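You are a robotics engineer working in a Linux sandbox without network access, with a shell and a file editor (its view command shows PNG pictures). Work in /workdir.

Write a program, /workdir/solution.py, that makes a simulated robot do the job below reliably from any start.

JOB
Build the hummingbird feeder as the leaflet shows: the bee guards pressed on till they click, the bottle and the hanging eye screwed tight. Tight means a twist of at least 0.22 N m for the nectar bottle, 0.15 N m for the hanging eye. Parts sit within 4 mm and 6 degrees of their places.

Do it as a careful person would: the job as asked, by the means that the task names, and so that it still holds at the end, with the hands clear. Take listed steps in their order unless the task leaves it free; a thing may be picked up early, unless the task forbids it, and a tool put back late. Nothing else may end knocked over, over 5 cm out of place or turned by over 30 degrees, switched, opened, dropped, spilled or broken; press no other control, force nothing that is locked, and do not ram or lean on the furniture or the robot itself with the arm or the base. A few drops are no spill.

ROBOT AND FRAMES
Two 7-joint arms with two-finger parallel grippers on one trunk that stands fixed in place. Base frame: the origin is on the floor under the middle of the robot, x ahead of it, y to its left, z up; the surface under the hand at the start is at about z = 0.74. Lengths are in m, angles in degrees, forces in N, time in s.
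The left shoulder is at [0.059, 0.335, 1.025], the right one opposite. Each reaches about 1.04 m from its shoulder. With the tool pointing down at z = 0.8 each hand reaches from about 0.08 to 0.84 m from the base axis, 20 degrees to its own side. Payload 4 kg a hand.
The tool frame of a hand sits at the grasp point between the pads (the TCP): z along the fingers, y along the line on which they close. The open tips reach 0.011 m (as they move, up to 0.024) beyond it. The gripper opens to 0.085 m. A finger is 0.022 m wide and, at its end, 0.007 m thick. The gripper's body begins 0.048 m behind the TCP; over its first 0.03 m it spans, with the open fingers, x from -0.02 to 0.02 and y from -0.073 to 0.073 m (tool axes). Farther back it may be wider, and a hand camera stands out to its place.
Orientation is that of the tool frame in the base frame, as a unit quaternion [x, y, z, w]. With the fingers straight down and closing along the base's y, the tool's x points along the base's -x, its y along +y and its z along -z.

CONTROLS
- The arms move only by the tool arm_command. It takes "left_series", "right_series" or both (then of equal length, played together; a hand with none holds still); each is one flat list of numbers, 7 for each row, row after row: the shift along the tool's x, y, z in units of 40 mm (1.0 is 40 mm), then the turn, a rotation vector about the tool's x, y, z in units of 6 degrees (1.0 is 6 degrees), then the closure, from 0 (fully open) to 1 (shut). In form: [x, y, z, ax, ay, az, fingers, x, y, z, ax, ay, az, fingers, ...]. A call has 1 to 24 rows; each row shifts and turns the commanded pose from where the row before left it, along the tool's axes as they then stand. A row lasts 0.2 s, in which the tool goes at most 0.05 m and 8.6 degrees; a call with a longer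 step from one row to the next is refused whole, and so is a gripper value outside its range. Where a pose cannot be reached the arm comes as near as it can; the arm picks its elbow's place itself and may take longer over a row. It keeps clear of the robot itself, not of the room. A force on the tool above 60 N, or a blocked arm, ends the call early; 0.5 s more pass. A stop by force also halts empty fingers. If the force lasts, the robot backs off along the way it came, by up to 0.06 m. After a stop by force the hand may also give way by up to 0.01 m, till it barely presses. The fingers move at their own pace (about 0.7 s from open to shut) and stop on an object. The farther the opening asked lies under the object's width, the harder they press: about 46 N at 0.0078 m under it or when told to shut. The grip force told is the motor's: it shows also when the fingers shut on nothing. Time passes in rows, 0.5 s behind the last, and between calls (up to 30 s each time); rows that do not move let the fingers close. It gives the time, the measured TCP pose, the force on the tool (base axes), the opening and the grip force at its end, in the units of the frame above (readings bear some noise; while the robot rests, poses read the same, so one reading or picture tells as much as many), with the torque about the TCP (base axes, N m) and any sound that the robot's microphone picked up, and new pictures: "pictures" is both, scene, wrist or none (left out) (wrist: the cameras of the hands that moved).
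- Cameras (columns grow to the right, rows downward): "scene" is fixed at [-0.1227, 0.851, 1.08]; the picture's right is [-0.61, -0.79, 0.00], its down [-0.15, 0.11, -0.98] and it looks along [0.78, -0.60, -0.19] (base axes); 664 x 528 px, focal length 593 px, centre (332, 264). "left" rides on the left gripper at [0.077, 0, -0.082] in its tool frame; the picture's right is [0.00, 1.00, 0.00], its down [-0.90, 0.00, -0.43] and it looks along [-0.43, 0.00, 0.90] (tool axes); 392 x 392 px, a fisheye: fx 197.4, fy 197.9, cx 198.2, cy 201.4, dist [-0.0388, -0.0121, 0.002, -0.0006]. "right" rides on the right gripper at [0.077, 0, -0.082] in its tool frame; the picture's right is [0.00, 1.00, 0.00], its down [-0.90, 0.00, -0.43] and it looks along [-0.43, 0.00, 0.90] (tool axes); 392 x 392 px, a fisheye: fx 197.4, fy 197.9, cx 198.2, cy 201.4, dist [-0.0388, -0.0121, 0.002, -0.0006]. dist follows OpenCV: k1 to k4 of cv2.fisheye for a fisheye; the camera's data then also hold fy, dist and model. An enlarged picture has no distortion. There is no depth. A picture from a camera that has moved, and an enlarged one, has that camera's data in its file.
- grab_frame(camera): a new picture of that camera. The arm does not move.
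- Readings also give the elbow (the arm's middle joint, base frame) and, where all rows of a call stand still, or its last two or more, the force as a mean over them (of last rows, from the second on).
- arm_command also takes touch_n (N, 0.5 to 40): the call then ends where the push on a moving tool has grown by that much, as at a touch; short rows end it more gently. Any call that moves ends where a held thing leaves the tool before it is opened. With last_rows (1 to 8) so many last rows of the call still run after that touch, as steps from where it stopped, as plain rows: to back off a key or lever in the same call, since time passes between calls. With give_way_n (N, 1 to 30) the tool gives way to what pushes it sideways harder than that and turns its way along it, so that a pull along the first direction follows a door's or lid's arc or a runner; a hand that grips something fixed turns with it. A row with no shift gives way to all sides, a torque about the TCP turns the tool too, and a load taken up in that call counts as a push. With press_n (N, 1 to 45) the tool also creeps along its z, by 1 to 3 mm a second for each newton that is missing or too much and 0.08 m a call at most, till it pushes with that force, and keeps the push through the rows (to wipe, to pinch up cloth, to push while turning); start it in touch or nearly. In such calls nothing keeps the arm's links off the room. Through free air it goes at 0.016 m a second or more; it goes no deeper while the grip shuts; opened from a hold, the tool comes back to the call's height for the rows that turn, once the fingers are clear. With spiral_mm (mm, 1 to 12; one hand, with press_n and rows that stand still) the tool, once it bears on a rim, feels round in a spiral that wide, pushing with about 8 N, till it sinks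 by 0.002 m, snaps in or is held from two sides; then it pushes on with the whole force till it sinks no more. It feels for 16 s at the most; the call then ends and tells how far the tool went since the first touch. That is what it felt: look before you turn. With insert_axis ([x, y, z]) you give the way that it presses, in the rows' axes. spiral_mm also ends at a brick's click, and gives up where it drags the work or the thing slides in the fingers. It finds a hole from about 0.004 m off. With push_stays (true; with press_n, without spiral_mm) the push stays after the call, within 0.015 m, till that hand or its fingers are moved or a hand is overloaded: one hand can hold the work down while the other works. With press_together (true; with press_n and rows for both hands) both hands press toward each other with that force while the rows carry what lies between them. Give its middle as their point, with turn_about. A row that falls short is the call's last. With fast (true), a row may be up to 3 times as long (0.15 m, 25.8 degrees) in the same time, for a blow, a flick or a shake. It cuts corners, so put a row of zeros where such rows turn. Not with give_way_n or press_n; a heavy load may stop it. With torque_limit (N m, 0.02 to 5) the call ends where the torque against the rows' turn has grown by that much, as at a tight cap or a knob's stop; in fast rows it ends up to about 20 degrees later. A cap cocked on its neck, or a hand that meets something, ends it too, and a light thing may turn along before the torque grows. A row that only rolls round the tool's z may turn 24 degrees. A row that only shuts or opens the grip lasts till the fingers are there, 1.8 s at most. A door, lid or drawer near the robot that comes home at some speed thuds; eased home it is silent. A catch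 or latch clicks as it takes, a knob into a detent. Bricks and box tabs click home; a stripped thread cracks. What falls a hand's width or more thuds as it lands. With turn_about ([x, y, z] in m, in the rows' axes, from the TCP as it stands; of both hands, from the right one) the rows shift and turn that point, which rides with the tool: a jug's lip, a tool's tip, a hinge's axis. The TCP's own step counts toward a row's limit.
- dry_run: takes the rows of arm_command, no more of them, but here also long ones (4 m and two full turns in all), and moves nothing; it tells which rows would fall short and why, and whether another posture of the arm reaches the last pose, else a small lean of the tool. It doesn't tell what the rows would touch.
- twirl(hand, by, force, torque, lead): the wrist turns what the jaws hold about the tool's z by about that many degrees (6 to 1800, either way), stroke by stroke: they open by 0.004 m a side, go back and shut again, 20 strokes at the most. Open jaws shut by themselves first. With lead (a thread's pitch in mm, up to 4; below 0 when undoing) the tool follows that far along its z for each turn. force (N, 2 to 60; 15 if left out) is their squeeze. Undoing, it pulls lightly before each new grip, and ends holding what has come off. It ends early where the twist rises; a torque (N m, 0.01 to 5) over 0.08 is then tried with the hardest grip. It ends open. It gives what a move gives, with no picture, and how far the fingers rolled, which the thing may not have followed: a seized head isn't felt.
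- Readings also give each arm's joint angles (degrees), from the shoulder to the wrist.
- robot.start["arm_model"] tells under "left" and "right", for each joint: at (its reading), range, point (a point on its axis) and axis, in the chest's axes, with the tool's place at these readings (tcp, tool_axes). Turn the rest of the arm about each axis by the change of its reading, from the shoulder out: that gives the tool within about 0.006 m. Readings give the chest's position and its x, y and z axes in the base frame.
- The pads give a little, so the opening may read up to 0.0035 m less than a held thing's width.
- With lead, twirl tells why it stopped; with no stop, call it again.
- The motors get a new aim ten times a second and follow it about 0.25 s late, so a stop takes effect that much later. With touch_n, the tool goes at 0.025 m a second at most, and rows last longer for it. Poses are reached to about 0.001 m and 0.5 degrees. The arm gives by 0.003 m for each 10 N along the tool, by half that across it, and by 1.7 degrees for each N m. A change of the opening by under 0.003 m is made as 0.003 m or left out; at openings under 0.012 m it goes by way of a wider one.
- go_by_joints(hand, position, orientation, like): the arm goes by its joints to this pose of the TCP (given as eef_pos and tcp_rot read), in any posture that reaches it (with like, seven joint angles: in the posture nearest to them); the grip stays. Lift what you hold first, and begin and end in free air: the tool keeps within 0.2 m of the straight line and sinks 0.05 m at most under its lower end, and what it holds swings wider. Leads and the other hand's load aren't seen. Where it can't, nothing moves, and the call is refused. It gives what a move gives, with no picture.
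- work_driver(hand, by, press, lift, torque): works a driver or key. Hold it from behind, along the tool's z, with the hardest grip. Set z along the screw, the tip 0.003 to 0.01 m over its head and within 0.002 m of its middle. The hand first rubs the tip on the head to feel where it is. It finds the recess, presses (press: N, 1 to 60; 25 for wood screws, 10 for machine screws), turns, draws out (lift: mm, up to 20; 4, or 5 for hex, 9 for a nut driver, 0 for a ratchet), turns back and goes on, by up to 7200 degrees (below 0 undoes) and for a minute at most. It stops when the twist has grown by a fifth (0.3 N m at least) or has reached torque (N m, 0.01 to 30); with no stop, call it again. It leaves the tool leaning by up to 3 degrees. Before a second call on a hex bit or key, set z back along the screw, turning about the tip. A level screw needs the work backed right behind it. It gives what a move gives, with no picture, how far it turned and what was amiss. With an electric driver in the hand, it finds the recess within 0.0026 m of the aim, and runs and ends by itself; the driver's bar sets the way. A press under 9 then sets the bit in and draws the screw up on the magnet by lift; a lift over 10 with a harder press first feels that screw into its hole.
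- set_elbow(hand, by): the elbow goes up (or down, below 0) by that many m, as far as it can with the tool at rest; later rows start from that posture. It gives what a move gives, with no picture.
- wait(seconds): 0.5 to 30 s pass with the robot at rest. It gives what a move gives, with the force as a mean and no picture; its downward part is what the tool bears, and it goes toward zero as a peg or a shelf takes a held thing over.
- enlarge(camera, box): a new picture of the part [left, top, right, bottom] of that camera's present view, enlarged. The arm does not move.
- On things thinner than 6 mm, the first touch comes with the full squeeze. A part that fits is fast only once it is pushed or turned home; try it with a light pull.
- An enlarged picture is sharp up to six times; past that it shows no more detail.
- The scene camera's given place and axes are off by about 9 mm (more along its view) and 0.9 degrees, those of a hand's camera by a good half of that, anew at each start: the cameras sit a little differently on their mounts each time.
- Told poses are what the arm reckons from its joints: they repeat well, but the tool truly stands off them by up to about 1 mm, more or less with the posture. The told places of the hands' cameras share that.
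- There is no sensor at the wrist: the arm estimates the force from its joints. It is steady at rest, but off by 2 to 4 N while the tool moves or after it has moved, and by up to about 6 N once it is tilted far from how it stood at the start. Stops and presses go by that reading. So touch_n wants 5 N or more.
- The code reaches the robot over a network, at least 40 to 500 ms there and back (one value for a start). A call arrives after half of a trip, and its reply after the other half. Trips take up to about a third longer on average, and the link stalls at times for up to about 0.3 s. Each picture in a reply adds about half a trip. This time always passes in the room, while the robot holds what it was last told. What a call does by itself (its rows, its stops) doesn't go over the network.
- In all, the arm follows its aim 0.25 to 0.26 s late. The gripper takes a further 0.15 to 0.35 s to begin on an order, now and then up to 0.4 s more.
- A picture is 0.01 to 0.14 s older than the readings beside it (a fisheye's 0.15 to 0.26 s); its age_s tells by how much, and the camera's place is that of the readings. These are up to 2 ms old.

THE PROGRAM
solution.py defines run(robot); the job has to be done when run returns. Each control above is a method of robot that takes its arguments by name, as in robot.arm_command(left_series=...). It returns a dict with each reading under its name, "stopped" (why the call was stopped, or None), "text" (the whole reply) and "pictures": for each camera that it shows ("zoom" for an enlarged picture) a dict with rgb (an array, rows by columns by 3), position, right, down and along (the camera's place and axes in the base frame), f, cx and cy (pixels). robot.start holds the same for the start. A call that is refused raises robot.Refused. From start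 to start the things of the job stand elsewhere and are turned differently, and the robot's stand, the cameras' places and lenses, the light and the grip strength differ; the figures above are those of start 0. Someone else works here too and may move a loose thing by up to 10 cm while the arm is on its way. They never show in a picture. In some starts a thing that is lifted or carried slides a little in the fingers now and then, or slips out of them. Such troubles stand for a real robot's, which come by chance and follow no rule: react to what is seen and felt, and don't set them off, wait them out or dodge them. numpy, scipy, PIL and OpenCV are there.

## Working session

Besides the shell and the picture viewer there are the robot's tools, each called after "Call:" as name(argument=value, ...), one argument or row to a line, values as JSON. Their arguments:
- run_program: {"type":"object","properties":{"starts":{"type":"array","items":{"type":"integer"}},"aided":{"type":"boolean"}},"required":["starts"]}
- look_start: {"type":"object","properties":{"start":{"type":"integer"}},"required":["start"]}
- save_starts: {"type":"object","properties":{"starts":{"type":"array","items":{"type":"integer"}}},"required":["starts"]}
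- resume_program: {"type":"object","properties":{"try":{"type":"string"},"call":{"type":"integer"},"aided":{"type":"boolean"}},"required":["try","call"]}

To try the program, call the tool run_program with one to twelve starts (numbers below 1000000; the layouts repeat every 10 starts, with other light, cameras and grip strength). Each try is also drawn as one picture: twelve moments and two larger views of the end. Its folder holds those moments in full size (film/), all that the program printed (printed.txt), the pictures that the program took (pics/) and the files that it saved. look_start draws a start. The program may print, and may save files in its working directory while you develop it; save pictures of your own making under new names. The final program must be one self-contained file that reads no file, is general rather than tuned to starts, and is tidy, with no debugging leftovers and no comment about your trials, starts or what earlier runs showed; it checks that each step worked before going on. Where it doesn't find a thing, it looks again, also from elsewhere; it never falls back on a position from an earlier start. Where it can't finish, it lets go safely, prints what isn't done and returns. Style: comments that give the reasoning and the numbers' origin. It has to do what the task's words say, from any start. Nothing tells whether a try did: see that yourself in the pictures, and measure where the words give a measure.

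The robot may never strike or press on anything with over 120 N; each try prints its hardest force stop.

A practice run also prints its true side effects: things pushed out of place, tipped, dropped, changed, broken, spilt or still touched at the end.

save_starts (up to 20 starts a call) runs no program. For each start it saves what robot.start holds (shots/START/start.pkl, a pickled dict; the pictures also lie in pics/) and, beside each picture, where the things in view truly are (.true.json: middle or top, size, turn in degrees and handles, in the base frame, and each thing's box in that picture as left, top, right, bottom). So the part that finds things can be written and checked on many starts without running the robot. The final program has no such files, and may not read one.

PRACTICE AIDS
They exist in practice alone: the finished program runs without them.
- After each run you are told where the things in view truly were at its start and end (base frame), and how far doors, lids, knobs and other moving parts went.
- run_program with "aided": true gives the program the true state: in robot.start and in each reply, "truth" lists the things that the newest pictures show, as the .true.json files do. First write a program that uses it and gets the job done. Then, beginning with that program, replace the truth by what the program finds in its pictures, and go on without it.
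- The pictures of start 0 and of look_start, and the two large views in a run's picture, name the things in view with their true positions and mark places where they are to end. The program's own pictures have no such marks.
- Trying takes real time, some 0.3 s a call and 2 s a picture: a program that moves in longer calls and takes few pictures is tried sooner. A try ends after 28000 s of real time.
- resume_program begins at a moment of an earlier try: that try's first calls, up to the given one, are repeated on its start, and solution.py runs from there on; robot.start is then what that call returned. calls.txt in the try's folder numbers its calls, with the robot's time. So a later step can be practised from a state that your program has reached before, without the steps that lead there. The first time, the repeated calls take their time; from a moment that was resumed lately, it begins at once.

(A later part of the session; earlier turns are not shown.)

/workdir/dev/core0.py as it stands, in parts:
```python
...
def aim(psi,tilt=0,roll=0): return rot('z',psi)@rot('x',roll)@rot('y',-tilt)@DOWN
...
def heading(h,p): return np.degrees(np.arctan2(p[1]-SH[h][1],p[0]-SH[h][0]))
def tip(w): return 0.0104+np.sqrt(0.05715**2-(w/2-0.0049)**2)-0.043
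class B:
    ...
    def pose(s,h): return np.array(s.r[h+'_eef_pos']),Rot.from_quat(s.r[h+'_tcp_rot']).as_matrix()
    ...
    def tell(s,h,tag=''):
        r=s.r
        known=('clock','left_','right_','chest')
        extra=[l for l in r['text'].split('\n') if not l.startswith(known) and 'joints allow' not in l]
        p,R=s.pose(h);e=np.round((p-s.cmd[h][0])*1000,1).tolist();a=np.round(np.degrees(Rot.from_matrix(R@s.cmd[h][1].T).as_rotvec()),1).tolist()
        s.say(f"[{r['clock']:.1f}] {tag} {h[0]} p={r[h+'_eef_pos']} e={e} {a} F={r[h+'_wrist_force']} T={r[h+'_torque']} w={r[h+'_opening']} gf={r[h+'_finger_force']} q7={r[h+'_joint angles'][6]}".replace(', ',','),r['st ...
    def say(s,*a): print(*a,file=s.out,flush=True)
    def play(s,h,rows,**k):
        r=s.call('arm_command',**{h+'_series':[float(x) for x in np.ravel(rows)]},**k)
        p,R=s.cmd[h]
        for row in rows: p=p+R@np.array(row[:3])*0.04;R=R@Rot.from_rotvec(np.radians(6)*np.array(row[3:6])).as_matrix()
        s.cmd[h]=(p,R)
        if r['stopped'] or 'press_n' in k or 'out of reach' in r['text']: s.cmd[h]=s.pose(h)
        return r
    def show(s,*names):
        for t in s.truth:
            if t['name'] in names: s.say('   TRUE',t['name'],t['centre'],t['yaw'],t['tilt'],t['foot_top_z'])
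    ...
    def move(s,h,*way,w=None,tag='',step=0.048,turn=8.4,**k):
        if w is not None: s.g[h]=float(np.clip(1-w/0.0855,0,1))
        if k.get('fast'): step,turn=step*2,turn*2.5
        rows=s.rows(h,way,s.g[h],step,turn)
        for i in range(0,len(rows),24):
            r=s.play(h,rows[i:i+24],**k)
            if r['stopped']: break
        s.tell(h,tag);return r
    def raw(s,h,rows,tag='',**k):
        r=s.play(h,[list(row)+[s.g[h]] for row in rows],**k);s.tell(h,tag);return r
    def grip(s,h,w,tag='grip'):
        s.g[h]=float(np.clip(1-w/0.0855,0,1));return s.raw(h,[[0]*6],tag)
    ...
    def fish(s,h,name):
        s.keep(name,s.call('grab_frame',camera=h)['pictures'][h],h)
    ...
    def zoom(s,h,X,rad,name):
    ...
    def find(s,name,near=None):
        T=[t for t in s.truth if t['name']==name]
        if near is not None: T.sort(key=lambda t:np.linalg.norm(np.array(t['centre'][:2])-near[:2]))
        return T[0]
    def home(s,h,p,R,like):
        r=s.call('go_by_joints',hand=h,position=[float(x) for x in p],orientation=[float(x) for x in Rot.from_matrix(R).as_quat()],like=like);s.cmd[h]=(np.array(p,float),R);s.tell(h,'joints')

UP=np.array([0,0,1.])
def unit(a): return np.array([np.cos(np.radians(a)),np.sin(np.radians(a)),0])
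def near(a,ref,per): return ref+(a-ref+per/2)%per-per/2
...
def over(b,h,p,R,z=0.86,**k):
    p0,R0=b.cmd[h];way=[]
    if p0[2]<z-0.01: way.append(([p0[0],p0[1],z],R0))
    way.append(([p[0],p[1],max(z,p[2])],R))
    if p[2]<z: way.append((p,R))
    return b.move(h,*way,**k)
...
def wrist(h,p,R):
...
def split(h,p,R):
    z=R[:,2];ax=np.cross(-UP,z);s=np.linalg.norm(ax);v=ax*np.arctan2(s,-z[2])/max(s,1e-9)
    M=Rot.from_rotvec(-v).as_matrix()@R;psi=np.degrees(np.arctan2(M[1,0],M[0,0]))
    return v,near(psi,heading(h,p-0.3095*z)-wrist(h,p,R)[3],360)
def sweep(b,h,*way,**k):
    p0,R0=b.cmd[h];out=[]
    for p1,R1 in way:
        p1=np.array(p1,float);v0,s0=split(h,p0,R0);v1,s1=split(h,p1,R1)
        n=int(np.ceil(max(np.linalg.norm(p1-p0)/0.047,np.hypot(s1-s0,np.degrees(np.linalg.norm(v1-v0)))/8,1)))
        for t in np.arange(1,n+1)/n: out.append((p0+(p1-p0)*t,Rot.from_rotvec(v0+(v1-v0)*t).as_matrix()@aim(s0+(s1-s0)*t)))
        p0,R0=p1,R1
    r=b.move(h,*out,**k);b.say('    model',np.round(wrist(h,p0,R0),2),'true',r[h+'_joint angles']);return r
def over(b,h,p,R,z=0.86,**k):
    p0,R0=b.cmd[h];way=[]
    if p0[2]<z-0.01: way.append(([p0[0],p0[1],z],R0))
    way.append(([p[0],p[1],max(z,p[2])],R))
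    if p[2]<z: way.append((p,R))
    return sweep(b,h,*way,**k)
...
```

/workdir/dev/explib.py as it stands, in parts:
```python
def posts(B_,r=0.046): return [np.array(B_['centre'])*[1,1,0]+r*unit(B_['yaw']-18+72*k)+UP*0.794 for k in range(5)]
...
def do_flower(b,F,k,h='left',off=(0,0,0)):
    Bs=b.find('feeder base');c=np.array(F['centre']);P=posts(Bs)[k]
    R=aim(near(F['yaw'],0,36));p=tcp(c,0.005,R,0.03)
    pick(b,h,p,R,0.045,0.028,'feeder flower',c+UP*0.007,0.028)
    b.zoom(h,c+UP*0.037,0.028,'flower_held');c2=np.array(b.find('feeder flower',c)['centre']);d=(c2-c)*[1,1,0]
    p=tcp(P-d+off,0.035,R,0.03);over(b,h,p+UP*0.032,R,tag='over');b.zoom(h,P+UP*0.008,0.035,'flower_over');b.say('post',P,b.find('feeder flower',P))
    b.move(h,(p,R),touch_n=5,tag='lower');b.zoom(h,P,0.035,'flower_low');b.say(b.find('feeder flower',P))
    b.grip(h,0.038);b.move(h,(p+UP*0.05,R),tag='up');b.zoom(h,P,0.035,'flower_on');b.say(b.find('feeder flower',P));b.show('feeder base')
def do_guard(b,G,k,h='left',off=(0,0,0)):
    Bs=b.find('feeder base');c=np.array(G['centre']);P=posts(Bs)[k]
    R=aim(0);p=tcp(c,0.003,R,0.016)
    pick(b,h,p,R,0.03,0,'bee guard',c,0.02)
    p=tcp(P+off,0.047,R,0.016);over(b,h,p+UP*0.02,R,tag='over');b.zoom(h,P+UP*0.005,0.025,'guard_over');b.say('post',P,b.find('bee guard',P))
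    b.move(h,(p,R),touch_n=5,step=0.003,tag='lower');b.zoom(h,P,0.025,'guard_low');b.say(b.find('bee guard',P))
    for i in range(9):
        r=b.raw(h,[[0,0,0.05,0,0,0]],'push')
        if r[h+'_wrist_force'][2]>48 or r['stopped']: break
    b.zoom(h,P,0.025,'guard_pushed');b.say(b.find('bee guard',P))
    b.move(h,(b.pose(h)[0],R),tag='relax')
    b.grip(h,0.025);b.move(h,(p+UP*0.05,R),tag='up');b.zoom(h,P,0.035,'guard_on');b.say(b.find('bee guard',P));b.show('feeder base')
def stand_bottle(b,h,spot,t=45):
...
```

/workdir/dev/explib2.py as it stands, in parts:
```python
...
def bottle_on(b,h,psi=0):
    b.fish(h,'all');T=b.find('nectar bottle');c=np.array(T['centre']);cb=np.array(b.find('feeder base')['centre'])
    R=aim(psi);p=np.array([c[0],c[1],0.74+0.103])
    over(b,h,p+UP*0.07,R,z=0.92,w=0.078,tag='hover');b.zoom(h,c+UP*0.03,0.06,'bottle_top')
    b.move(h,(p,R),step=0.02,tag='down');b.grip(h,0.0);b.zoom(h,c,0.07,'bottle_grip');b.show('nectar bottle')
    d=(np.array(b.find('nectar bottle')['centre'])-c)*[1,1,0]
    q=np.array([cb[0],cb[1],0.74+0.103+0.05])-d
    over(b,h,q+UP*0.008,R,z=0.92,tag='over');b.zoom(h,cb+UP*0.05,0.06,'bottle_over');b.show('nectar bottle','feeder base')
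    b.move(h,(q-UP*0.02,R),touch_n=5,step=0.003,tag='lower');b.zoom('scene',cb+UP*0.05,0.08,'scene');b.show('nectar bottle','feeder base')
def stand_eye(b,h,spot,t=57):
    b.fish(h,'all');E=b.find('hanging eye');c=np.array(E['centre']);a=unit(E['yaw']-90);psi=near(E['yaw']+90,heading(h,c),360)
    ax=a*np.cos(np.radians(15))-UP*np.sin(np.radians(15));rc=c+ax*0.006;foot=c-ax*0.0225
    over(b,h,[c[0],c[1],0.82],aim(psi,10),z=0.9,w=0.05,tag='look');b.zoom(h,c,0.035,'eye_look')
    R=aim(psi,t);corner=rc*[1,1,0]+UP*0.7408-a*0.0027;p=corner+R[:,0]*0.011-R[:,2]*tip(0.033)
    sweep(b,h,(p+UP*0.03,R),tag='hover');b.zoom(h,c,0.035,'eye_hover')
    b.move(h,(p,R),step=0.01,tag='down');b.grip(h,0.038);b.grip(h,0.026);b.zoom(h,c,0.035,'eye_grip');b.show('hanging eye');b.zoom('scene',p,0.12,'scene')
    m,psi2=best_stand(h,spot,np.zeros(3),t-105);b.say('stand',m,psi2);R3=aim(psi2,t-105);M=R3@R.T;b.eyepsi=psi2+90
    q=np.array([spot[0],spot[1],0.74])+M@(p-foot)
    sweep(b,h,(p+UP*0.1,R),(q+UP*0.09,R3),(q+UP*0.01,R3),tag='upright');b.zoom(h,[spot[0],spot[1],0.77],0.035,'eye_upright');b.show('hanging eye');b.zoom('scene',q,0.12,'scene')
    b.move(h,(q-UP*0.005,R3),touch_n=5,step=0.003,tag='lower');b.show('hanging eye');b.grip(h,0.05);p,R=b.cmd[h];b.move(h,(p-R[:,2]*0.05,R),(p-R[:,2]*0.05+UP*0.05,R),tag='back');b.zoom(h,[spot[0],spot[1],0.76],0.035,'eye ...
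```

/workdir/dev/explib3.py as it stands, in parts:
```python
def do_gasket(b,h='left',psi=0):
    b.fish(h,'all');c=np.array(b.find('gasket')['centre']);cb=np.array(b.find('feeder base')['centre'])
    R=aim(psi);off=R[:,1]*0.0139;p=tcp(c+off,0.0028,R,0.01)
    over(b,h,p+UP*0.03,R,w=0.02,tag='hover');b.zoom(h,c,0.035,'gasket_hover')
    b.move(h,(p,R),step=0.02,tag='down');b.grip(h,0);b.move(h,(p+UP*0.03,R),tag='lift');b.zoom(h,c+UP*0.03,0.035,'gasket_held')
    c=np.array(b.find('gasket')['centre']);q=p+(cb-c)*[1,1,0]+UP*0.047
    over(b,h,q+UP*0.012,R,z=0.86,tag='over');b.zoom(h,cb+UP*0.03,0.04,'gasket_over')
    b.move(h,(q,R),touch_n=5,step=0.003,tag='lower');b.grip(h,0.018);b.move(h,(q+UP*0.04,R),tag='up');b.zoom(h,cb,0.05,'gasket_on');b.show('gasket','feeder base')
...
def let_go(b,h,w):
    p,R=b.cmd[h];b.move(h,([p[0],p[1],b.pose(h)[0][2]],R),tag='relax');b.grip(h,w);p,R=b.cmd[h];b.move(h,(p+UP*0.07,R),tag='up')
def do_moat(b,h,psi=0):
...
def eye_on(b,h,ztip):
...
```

View /tmp/m.png

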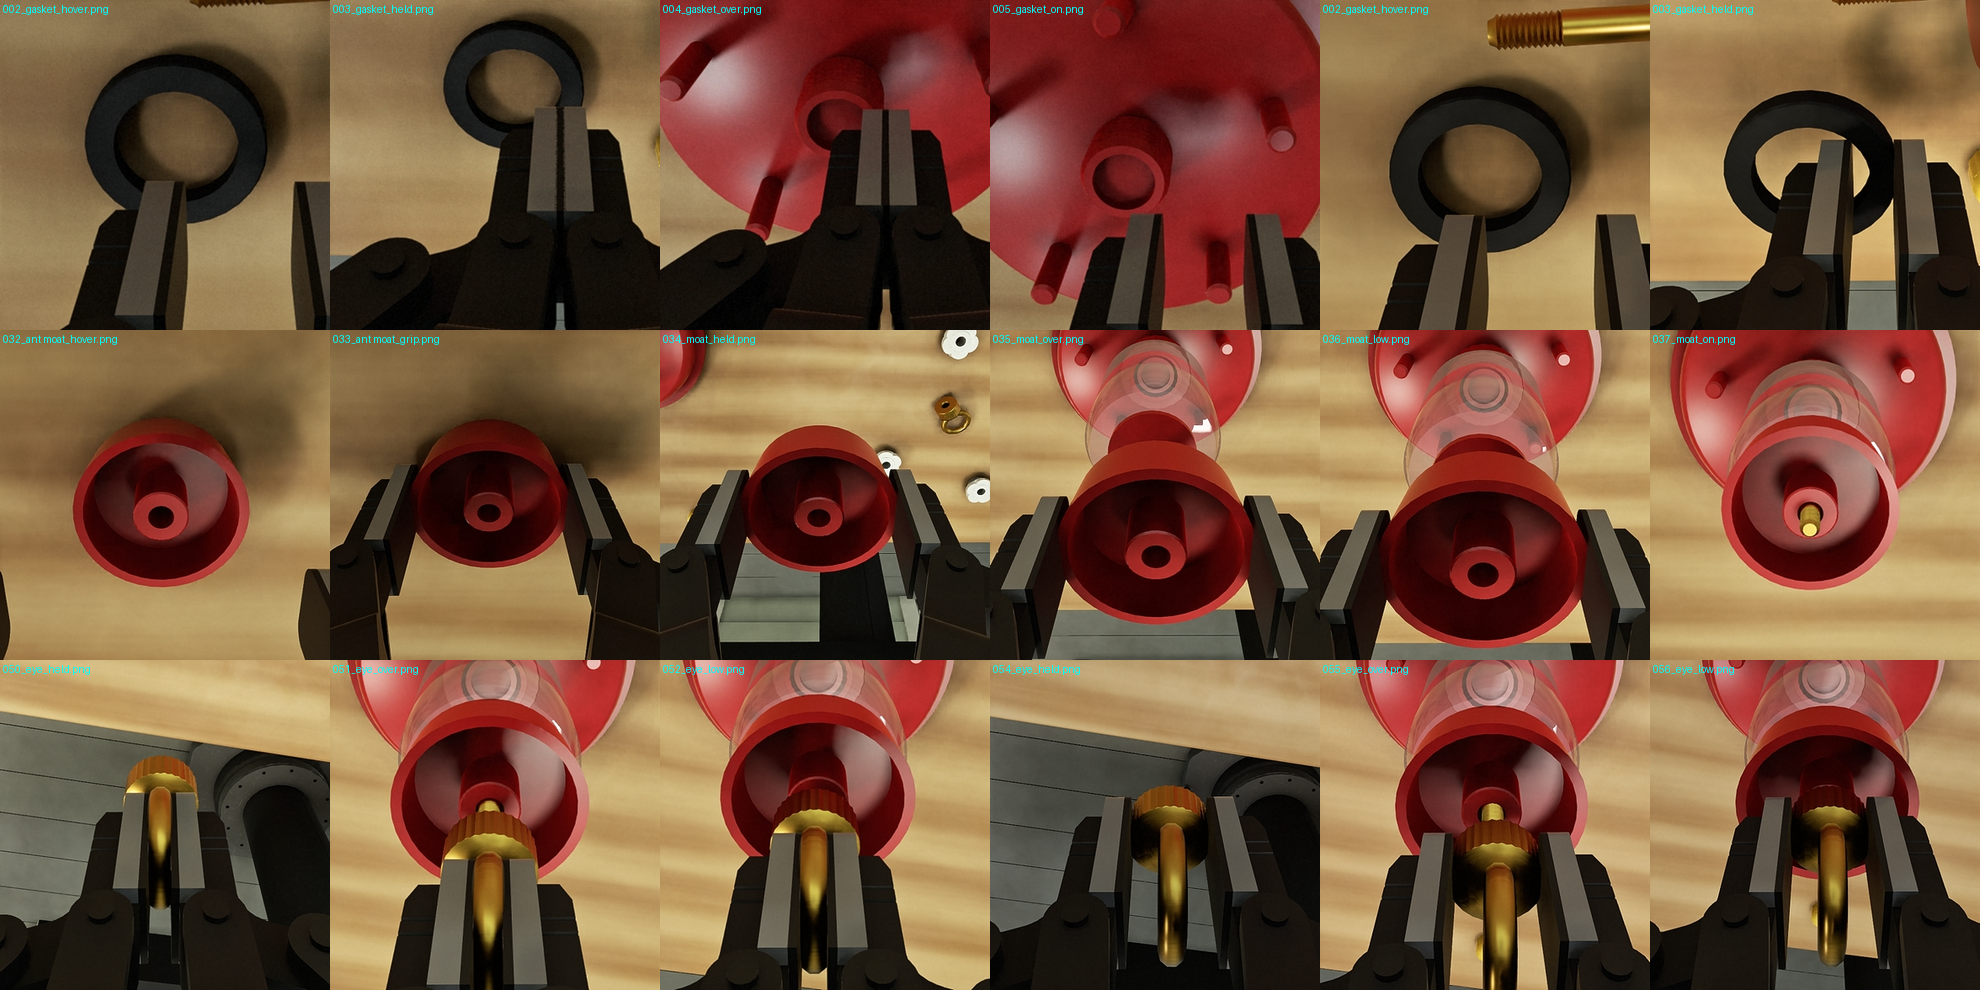

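```bash
cd /workdir && sed -i "s/if not l.startswith(known) and 'joints allow' not in l/if not l.startswith(known) and 'joints allow' not in l and 'stops so far' not in l/" dev/core0.py && sed -i "s/p=tcp(c+off,0.0028,R,0.01)/p=tcp(c+off,0.0015,R,0.01)/; s/b.move(h,(p,R),step=0.02,tag='down');b.grip(h,0);b.move(h,(p+UP\*0.03,R),tag='lift')/b.move(h,(p,R),step=0.02,tag='down');b.grip(h,0.008);b.move(h,(p+UP*0.03,R),tag='lift')/" dev/explib3.py && cat > dev/exp6.py <<'EOF'
def tau(b):
    r=b.r;d=np.array(r['right_eef_pos'])-b.axis
    return -(r['right_torque'][2]+np.cross(d,r['right_wrist_force'])[2])-b.t0_
def hold(b,k,t=70):
    h='right';Bs=b.find('feeder base');P=posts(Bs)[k];b.axis=np.array(Bs['centre']);az=Bs['yaw']-18+72*k+180
    R=aim(az,t);corner=P*[1,1,0]+UP*(0.74+0.0465)+unit(az)*0.005;p=corner+R[:,0]*0.011-R[:,2]*tip(0.016)
    pre=p-R[:,2]*0.06+UP*0.06;d,j5,j6,j7=wrist(h,pre,R);b.say('hold model',d,j5,j6,j7)
    if abs(j5)>90: j5,j6,j7=near(j5+180,0,360),-j6,near(j7+180,0,360)
    b.home(h,pre,R,[float(-heading(h,pre-0.3095*R[:,2])),45,0,85,float(j5),float(j6),float(j7)]);b.say(b.r['right_joint angles'])
    b.move(h,(p-R[:,2]*0.04,R),w=0.028,tag='pre');b.zoom(h,P,0.06,'hold_pre');b.move(h,(p,R),step=0.015,tag='in');b.grip(h,0);b.zoom(h,P,0.06,'hold');b.zoom('scene',P,0.15,'scene');b.show('feeder base')
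    b.say(b.r['right_joint angles']);b.t0_=0;b.t0_=tau(b)
def turn(b,h,deg,lead,tag,**k):
    n=int(np.ceil(abs(deg)/23));da=deg/n
    r=b.play(h,[[0,0,lead*da/360/0.04,0,0,da/6,b.g[h]]]*n,**k);b.tot+=deg
    ex=[l for l in r['text'].split('\n') if 'heard' in l or 'reach' in l or 'other arm' in l]
    e=np.degrees(Rot.from_matrix(b.pose(h)[1]@b.cmd[h][1].T).as_rotvec())[2]
    b.say(f"{r['clock']:.1f} {tag} tot {b.tot:.0f} tau {tau(b):.3f} RF {r['right_wrist_force']} RT {r['right_torque'][2]} LT {r['left_torque'][2]} LF {r['left_wrist_force']} lag {e:.2f} z {r['left_eef_pos'][2]} q7 {r['left_joint angles'][6]}",r['stopped'] or '',ex or '')
    return r
def regrip(b,h,deg,w,press,wg=0):
    n=int(np.ceil(deg/23));p,R=b.cmd[h];dz=(p[2]-b.pose(h)[0][2])/0.04;go=1-w/0.0855;gc=1-wg/0.0855
    b.play(h,[[0,0,dz,0,0,0,gc]]+[[0,0,0,0,0,0,go]]+[[0,0,0,0,0,-deg/n/6,go]]*n+[[0,0,0,0,0,0,go],[0,0,0,0,0,0,gc],[0,0,press/0.04,0,0,0,gc]]);b.g[h]=gc
    b.tell(h,'regrip');b.say('   tau',tau(b))
def screw2(b,h,name,stroke,lead,w,free,step,fine,top):
    b.tot=0;b.raw(h,[[0,0,0.003/0.04,0,0,0]],'press');b.say('   tau',tau(b))
    for i in range(free):
        turn(b,h,stroke,lead,'stroke');b.zoom('scene',b.find(name)['centre'],0.12,'scene');b.show(name,'feeder base');regrip(b,h,stroke,w,0.003)
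    used=0;t0=tau(b)
    for i in range(90):
        s=fine if tau(b)-t0>0.06 else step
        r=turn(b,h,s,lead,'ramp');used+=s
        if 'heard' in r['text'] or tau(b)>top or r['stopped']: break
        if used>=stroke+20:
            b.fish(h,'ramp');b.show(name,'feeder base');regrip(b,h,stroke,w,0.003);used-=stroke
    b.zoom('scene',b.find(name)['centre'],0.12,'scene');b.show(name,'feeder base','nectar bottle')
    if 'heard' in r['text']:
        for i in range(3): turn(b,h,fine*2,lead,'after')
    turn(b,h,-2,0,'unload')
def run(robot):
    b=B(robot);h='left';var={593.4:0,697.3:1,697.6:2}.get(b.scene['f'],3);b.say('var',var,b.scene['f'])
    b.home(h,[0.5,0.3,0.98],aim(0,0),[0,20,0,95,0,65,0])
    sweep(b,'right',([0.35,-0.5,1.0],aim(-20,0)))
    do_gasket(b)
    sweep(b,h,([0.52,0.27,0.95],aim(0,0)))
    b.fish(h,'all');stand_bottle(b,h,[0.57,0.36])
    sweep(b,h,([0.5,0.15,0.97],aim(0,0)));b.fish(h,'all')
    do_flower(b,b.find('feeder flower',[0.585,0.01]),2);b.fish(h,'all');do_guard(b,b.find('bee guard',[0.51,0.224]),2)
    if var>=2:
        sweep(b,h,([0.55,0.05,0.99],aim(0,0)));stand_eye(b,h,[0.53,0.45])
    sweep(b,h,([0.52,0.27,0.97],aim(0,0)))
    bottle_on(b,h,psi=[120,125,115,120][var]) if var%2==0 else bottle_on2(b,h)
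    hold(b,2)
    screw2(b,h,'nectar bottle',240,0.003,0.068,2,15,2 if var%2 else 3,3.0 if var<2 else 0.5)
    let_go(b,h,0.075)
    if var<2: return
    sweep(b,h,(b.cmd[h][0]+UP*0.02,aim(0,0)));b.grip('right',0.028);p,R=b.cmd['right'];b.move('right',(p-R[:,2]*0.05,R),(p-R[:,2]*0.05+[-0.15,-0.3,0.1],R))
    sweep(b,h,([0.66,0.1,0.97],aim(0,0)))
    do_moat(b,h)
    sweep(b,h,([0.53,0.4,1.0],aim(0,0)))
    eye_on(b,h,0.018 if var%2==0 else 0.003)
    hold(b,2)
    screw2(b,h,'hanging eye',180,0.001,0.042,6,20,2,2.5)
    let_go(b,h,0.042)
def bottle_on2(b,h):
    b.fish(h,'all');T=b.find('nectar bottle');c=np.array(T['centre']);cb=np.array(b.find('feeder base')['centre'])
    R=aim(10);p=np.array([c[0],c[1],0.74+0.109])
    over(b,h,p+UP*0.07,R,z=0.92,w=0.078,tag='hover')
    b.move(h,(p,R),step=0.02,tag='down');b.grip(h,0.0);b.zoom(h,c,0.07,'bottle_grip');b.show('nectar bottle')
    q=np.array([cb[0],cb[1],0.74+0.109+0.05]);R=aim(120)
    over(b,h,q+UP*0.008,R,z=0.92,tag='over');b.zoom(h,cb+UP*0.05,0.06,'bottle_over');b.show('nectar bottle','feeder base')
    b.move(h,(q-UP*0.02,R),touch_n=5,step=0.003,tag='lower');b.zoom('scene',cb+UP*0.05,0.08,'scene');b.show('nectar bottle','feeder base')
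EOF
sed -i "s/    for i in range(9):\n        r=b.raw(h,\[\[0,0,0.05/XX/; s/if r\[h+'_wrist_force'\]\[2\]>48 or r\['stopped'\]: break/if r[h+'_wrist_force'][2]>48 or r['stopped'] or 'snap' in r['text']: break/" dev/explib.py
cat dev/core0.py dev/explib.py dev/explib2.py dev/explib3.py dev/exp6.py > solution.py; python3 -c "import solution"
```

```text
(no output)
```

Call:
run_program(
  starts=[0,10,20,30],
  aided=true,
)

```text
start 0: the program ran to its end; ended at 214 s after 158 calls; force stops 0; side effects: hf guard1 is still touched; picture: runs/010_start0/film.png
truly, at the start (base frame, m): feeder base middle [0.72, 0.257, 0.767], turned 91.0 degrees; perch ring middle [0.74, 0.492, 0.747], turned -136.0 degrees; gasket middle [0.534, 0.274, 0.743], turned 100.0 degrees; feeder flower middle [0.585, 0.01, 0.747], turned 26.0 degrees; feeder flower middle [0.715, -0.046, 0.747], turned 58.0 degrees; feeder flower middle [0.66, -0.252, 0.747], turned 138.0 degrees; feeder flower middle [0.551, -0.096, 0.747], turned 89.0 degrees; feeder flower middle [0.691, -0.178, 0.747], turned -15.0 degrees; ant moat middle [0.706, 0.077, 0.75], turned -106.0 degrees; bee guard middle [0.521, -0.144, 0.747], turned -50.0 degrees; bee guard middle [0.51, 0.224, 0.747], turned 60.0 degrees; bee guard middle [0.817, -0.051, 0.747], turned 140.0 degrees; bee guard middle [0.763, -0.11, 0.747], turned 180.0 degrees; bee guard middle [0.497, 0.055, 0.747], turned -147.0 degrees; nectar bottle middle [0.58, 0.196, 0.769], turned -86.0 degrees; hanging eye middle [0.636, -0.054, 0.748], turned -54.0 degrees
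truly, at the end (base frame, m): feeder base middle [0.694, 0.282, 0.772], turned 137.0 degrees; perch ring middle [0.74, 0.492, 0.747], turned -136.0 degrees; gasket middle [0.693, 0.283, 0.777], turned 137.0 degrees; feeder flower middle [0.687, 0.236, 0.78], turned 72.0 degrees; feeder flower middle [0.715, -0.046, 0.747], turned 58.0 degrees; feeder flower middle [0.66, -0.252, 0.747], turned 138.0 degrees; feeder flower middle [0.551, -0.096, 0.747], turned 89.0 degrees; feeder flower middle [0.691, -0.178, 0.747], turned -15.0 degrees; ant moat middle [0.706, 0.077, 0.75], turned -106.0 degrees; bee guard middle [0.521, -0.144, 0.747], turned -50.0 degrees; bee guard middle [0.686, 0.235, 0.797], turned 77.0 degrees; bee guard middle [0.817, -0.051, 0.747], turned 140.0 degrees; bee guard middle [0.763, -0.11, 0.747], turned 180.0 degrees; bee guard middle [0.497, 0.055, 0.747], turned -147.0 degrees; nectar bottle middle [0.689, 0.281, 0.853], turned -60.0 degrees; hanging eye middle [0.636, -0.054, 0.748], turned -54.0 degrees

start 10: the program ran to its end; ended at 213 s after 169 calls; force stops 0; side effects: hf base is still touched; picture: runs/010_start10/film.png
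truly, at the start (base frame, m): feeder base middle [0.72, 0.257, 0.767], turned 91.0 degrees; perch ring middle [0.74, 0.492, 0.747], turned -136.0 degrees; gasket middle [0.534, 0.274, 0.743], turned 100.0 degrees; feeder flower middle [0.585, 0.01, 0.747], turned 26.0 degrees; feeder flower middle [0.715, -0.046, 0.747], turned 58.0 degrees; feeder flower middle [0.66, -0.252, 0.747], turned 138.0 degrees; feeder flower middle [0.551, -0.096, 0.747], turned 89.0 degrees; feeder flower middle [0.691, -0.178, 0.747], turned -15.0 degrees; ant moat middle [0.706, 0.077, 0.75], turned -106.0 degrees; bee guard middle [0.521, -0.144, 0.747], turned -50.0 degrees; bee guard middle [0.511, 0.224, 0.747], turned 60.0 degrees; bee guard middle [0.817, -0.052, 0.747], turned 140.0 degrees; bee guard middle [0.763, -0.11, 0.747], turned 180.0 degrees; bee guard middle [0.497, 0.055, 0.747], turned -147.0 degrees; nectar bottle middle [0.58, 0.196, 0.769], turned -86.0 degrees; hanging eye middle [0.636, -0.055, 0.748], turned -54.0 degrees
truly, at the end (base frame, m): feeder base middle [0.696, 0.261, 0.77], turned 112.0 degrees; perch ring middle [0.74, 0.492, 0.747], turned -136.0 degrees; gasket middle [0.696, 0.26, 0.776], turned 113.0 degrees; feeder flower middle [0.671, 0.222, 0.781], turned 30.0 degrees; feeder flower middle [0.715, -0.046, 0.747], turned 58.0 degrees; feeder flower middle [0.551, -0.096, 0.747], turned 89.0 degrees; feeder flower middle [0.691, -0.178, 0.747], turned -15.0 degrees; ant moat middle [0.706, 0.077, 0.75], turned -106.0 degrees; bee guard middle [0.499, 0.162, 0.747], turned 59.0 degrees; bee guard middle [0.817, -0.052, 0.747], turned 140.0 degrees; bee guard middle [0.763, -0.11, 0.747], turned 180.0 degrees; bee guard middle [0.497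, 0.055, 0.747], turned -147.0 degrees; nectar bottle middle [0.695, 0.262, 0.852], turned 29.0 degrees; hanging eye middle [0.636, -0.055, 0.748], turned -54.0 degrees; leaflet middle [1.024, 0.152, 0.873], turned -87.0 degrees

start 20: the program ran to its end; ended at 498 s after 378 calls; force stops 0; side effects: hf hanger on the floor; hf guard1 is still touched; picture: runs/010_start20/film.png
truly, at the start (base frame, m): feeder base middle [0.72, 0.257, 0.767], turned 91.0 degrees; perch ring middle [0.74, 0.492, 0.747], turned -136.0 degrees; gasket middle [0.534, 0.274, 0.743], turned 100.0 degrees; feeder flower middle [0.585, 0.01, 0.747], turned 26.0 degrees; feeder flower middle [0.715, -0.046, 0.747], turned 58.0 degrees; feeder flower middle [0.66, -0.252, 0.747], turned 138.0 degrees; feeder flower middle [0.551, -0.096, 0.747], turned 89.0 degrees; feeder flower middle [0.691, -0.178, 0.747], turned -15.0 degrees; ant moat middle [0.706, 0.077, 0.75], turned -106.0 degrees; bee guard middle [0.521, -0.144, 0.747], turned -50.0 degrees; bee guard middle [0.511, 0.224, 0.747], turned 60.0 degrees; bee guard middle [0.817, -0.052, 0.747], turned 140.0 degrees; bee guard middle [0.763, -0.11, 0.747], turned 180.0 degrees; bee guard middle [0.497, 0.055, 0.747], turned -147.0 degrees; nectar bottle middle [0.58, 0.196, 0.769], turned -86.0 degrees; hanging eye middle [0.636, -0.055, 0.748], turned -54.0 degrees
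truly, at the end (base frame, m): feeder base middle [0.72, 0.257, 0.767], turned 90.0 degrees; perch ring middle [0.74, 0.492, 0.747], turned -136.0 degrees; gasket middle [0.72, 0.256, 0.773], turned 96.0 degrees; feeder flower middle [0.683, 0.229, 0.777], turned 26.0 degrees; feeder flower middle [0.551, -0.096, 0.747], turned 89.0 degrees; feeder flower middle [0.691, -0.178, 0.747], turned -15.0 degrees; ant moat middle [0.596, 0.475, 0.75], turned -106.0 degrees; bee guard middle [0.682, 0.229, 0.794], turned 63.0 degrees; bee guard middle [0.817, -0.052, 0.747], turned 140.0 degrees; bee guard middle [0.763, -0.11, 0.747], turned 180.0 degrees; bee guard middle [0.497, 0.055, 0.747], turned -147.0 degrees; nectar bottle middle [0.486, 0.457, 0.769], turned -169.0 degrees; leaflet middle [1.024, 0.152, 0.873], turned -87.0 degrees
7182 is not a number from 0 to 664
7182 is not a number from 0 to 664
7182 is not a number from 0 to 664
7182 is not a number from 0 to 664
7182 is not a number from 0 to 664
7182 is not a number from 0 to 664
7182 is not a number from 0 to 664

start 30: the program ran to its end; ended at 582 s after 391 calls; force stops 0; side effects: hf guard1 is still touched; picture: runs/010_start30/film.png
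truly, at the start (base frame, m): feeder base middle [0.72, 0.257, 0.767], turned 91.0 degrees; perch ring middle [0.74, 0.492, 0.747], turned -136.0 degrees; gasket middle [0.534, 0.274, 0.743], turned 100.0 degrees; feeder flower middle [0.585, 0.01, 0.747], turned 26.0 degrees; feeder flower middle [0.715, -0.046, 0.747], turned 58.0 degrees; feeder flower middle [0.66, -0.252, 0.747], turned 138.0 degrees; feeder flower middle [0.551, -0.096, 0.747], turned 89.0 degrees; feeder flower middle [0.691, -0.178, 0.747], turned -15.0 degrees; ant moat middle [0.706, 0.077, 0.75], turned -106.0 degrees; bee guard middle [0.521, -0.144, 0.747], turned -50.0 degrees; bee guard middle [0.511, 0.224, 0.747], turned 60.0 degrees; bee guard middle [0.817, -0.052, 0.747], turned 140.0 degrees; bee guard middle [0.763, -0.11, 0.747], turned 180.0 degrees; bee guard middle [0.497, 0.055, 0.747], turned -147.0 degrees; nectar bottle middle [0.58, 0.196, 0.769], turned -86.0 degrees; hanging eye middle [0.636, -0.055, 0.748], turned -54.0 degrees
truly, at the end (base frame, m): feeder base middle [0.721, 0.256, 0.767], turned 91.0 degrees; perch ring middle [0.74, 0.492, 0.747], turned -136.0 degrees; gasket middle [0.721, 0.256, 0.773], turned 98.0 degrees; feeder flower middle [0.684, 0.228, 0.777], turned 26.0 degrees; feeder flower middle [0.715, -0.046, 0.747], turned 58.0 degrees; ant moat middle [0.528, 0.458, 0.807], turned -106.0 degrees; bee guard middle [0.684, 0.228, 0.793], turned 59.0 degrees; bee guard middle [0.817, -0.052, 0.747], turned 140.0 degrees; bee guard middle [0.497, 0.055, 0.747], turned -147.0 degrees; nectar bottle middle [0.525, 0.459, 0.769], turned -163.0 degrees; leaflet middle [1.024, 0.152, 0.873], turned -87.0 degrees
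536 is not a number from 0 to 528
536 is not a number from 0 to 528
536 is not a number from 0 to 528
831 is not a number from 0 to 528
831 is not a number from 0 to 528
831 is not a number from 0 to 528
831 is not a number from 0 to 528
831 is not a number from 0 to 528
831 is not a number from 0 to 528
831 is not a number from 0 to 528
```

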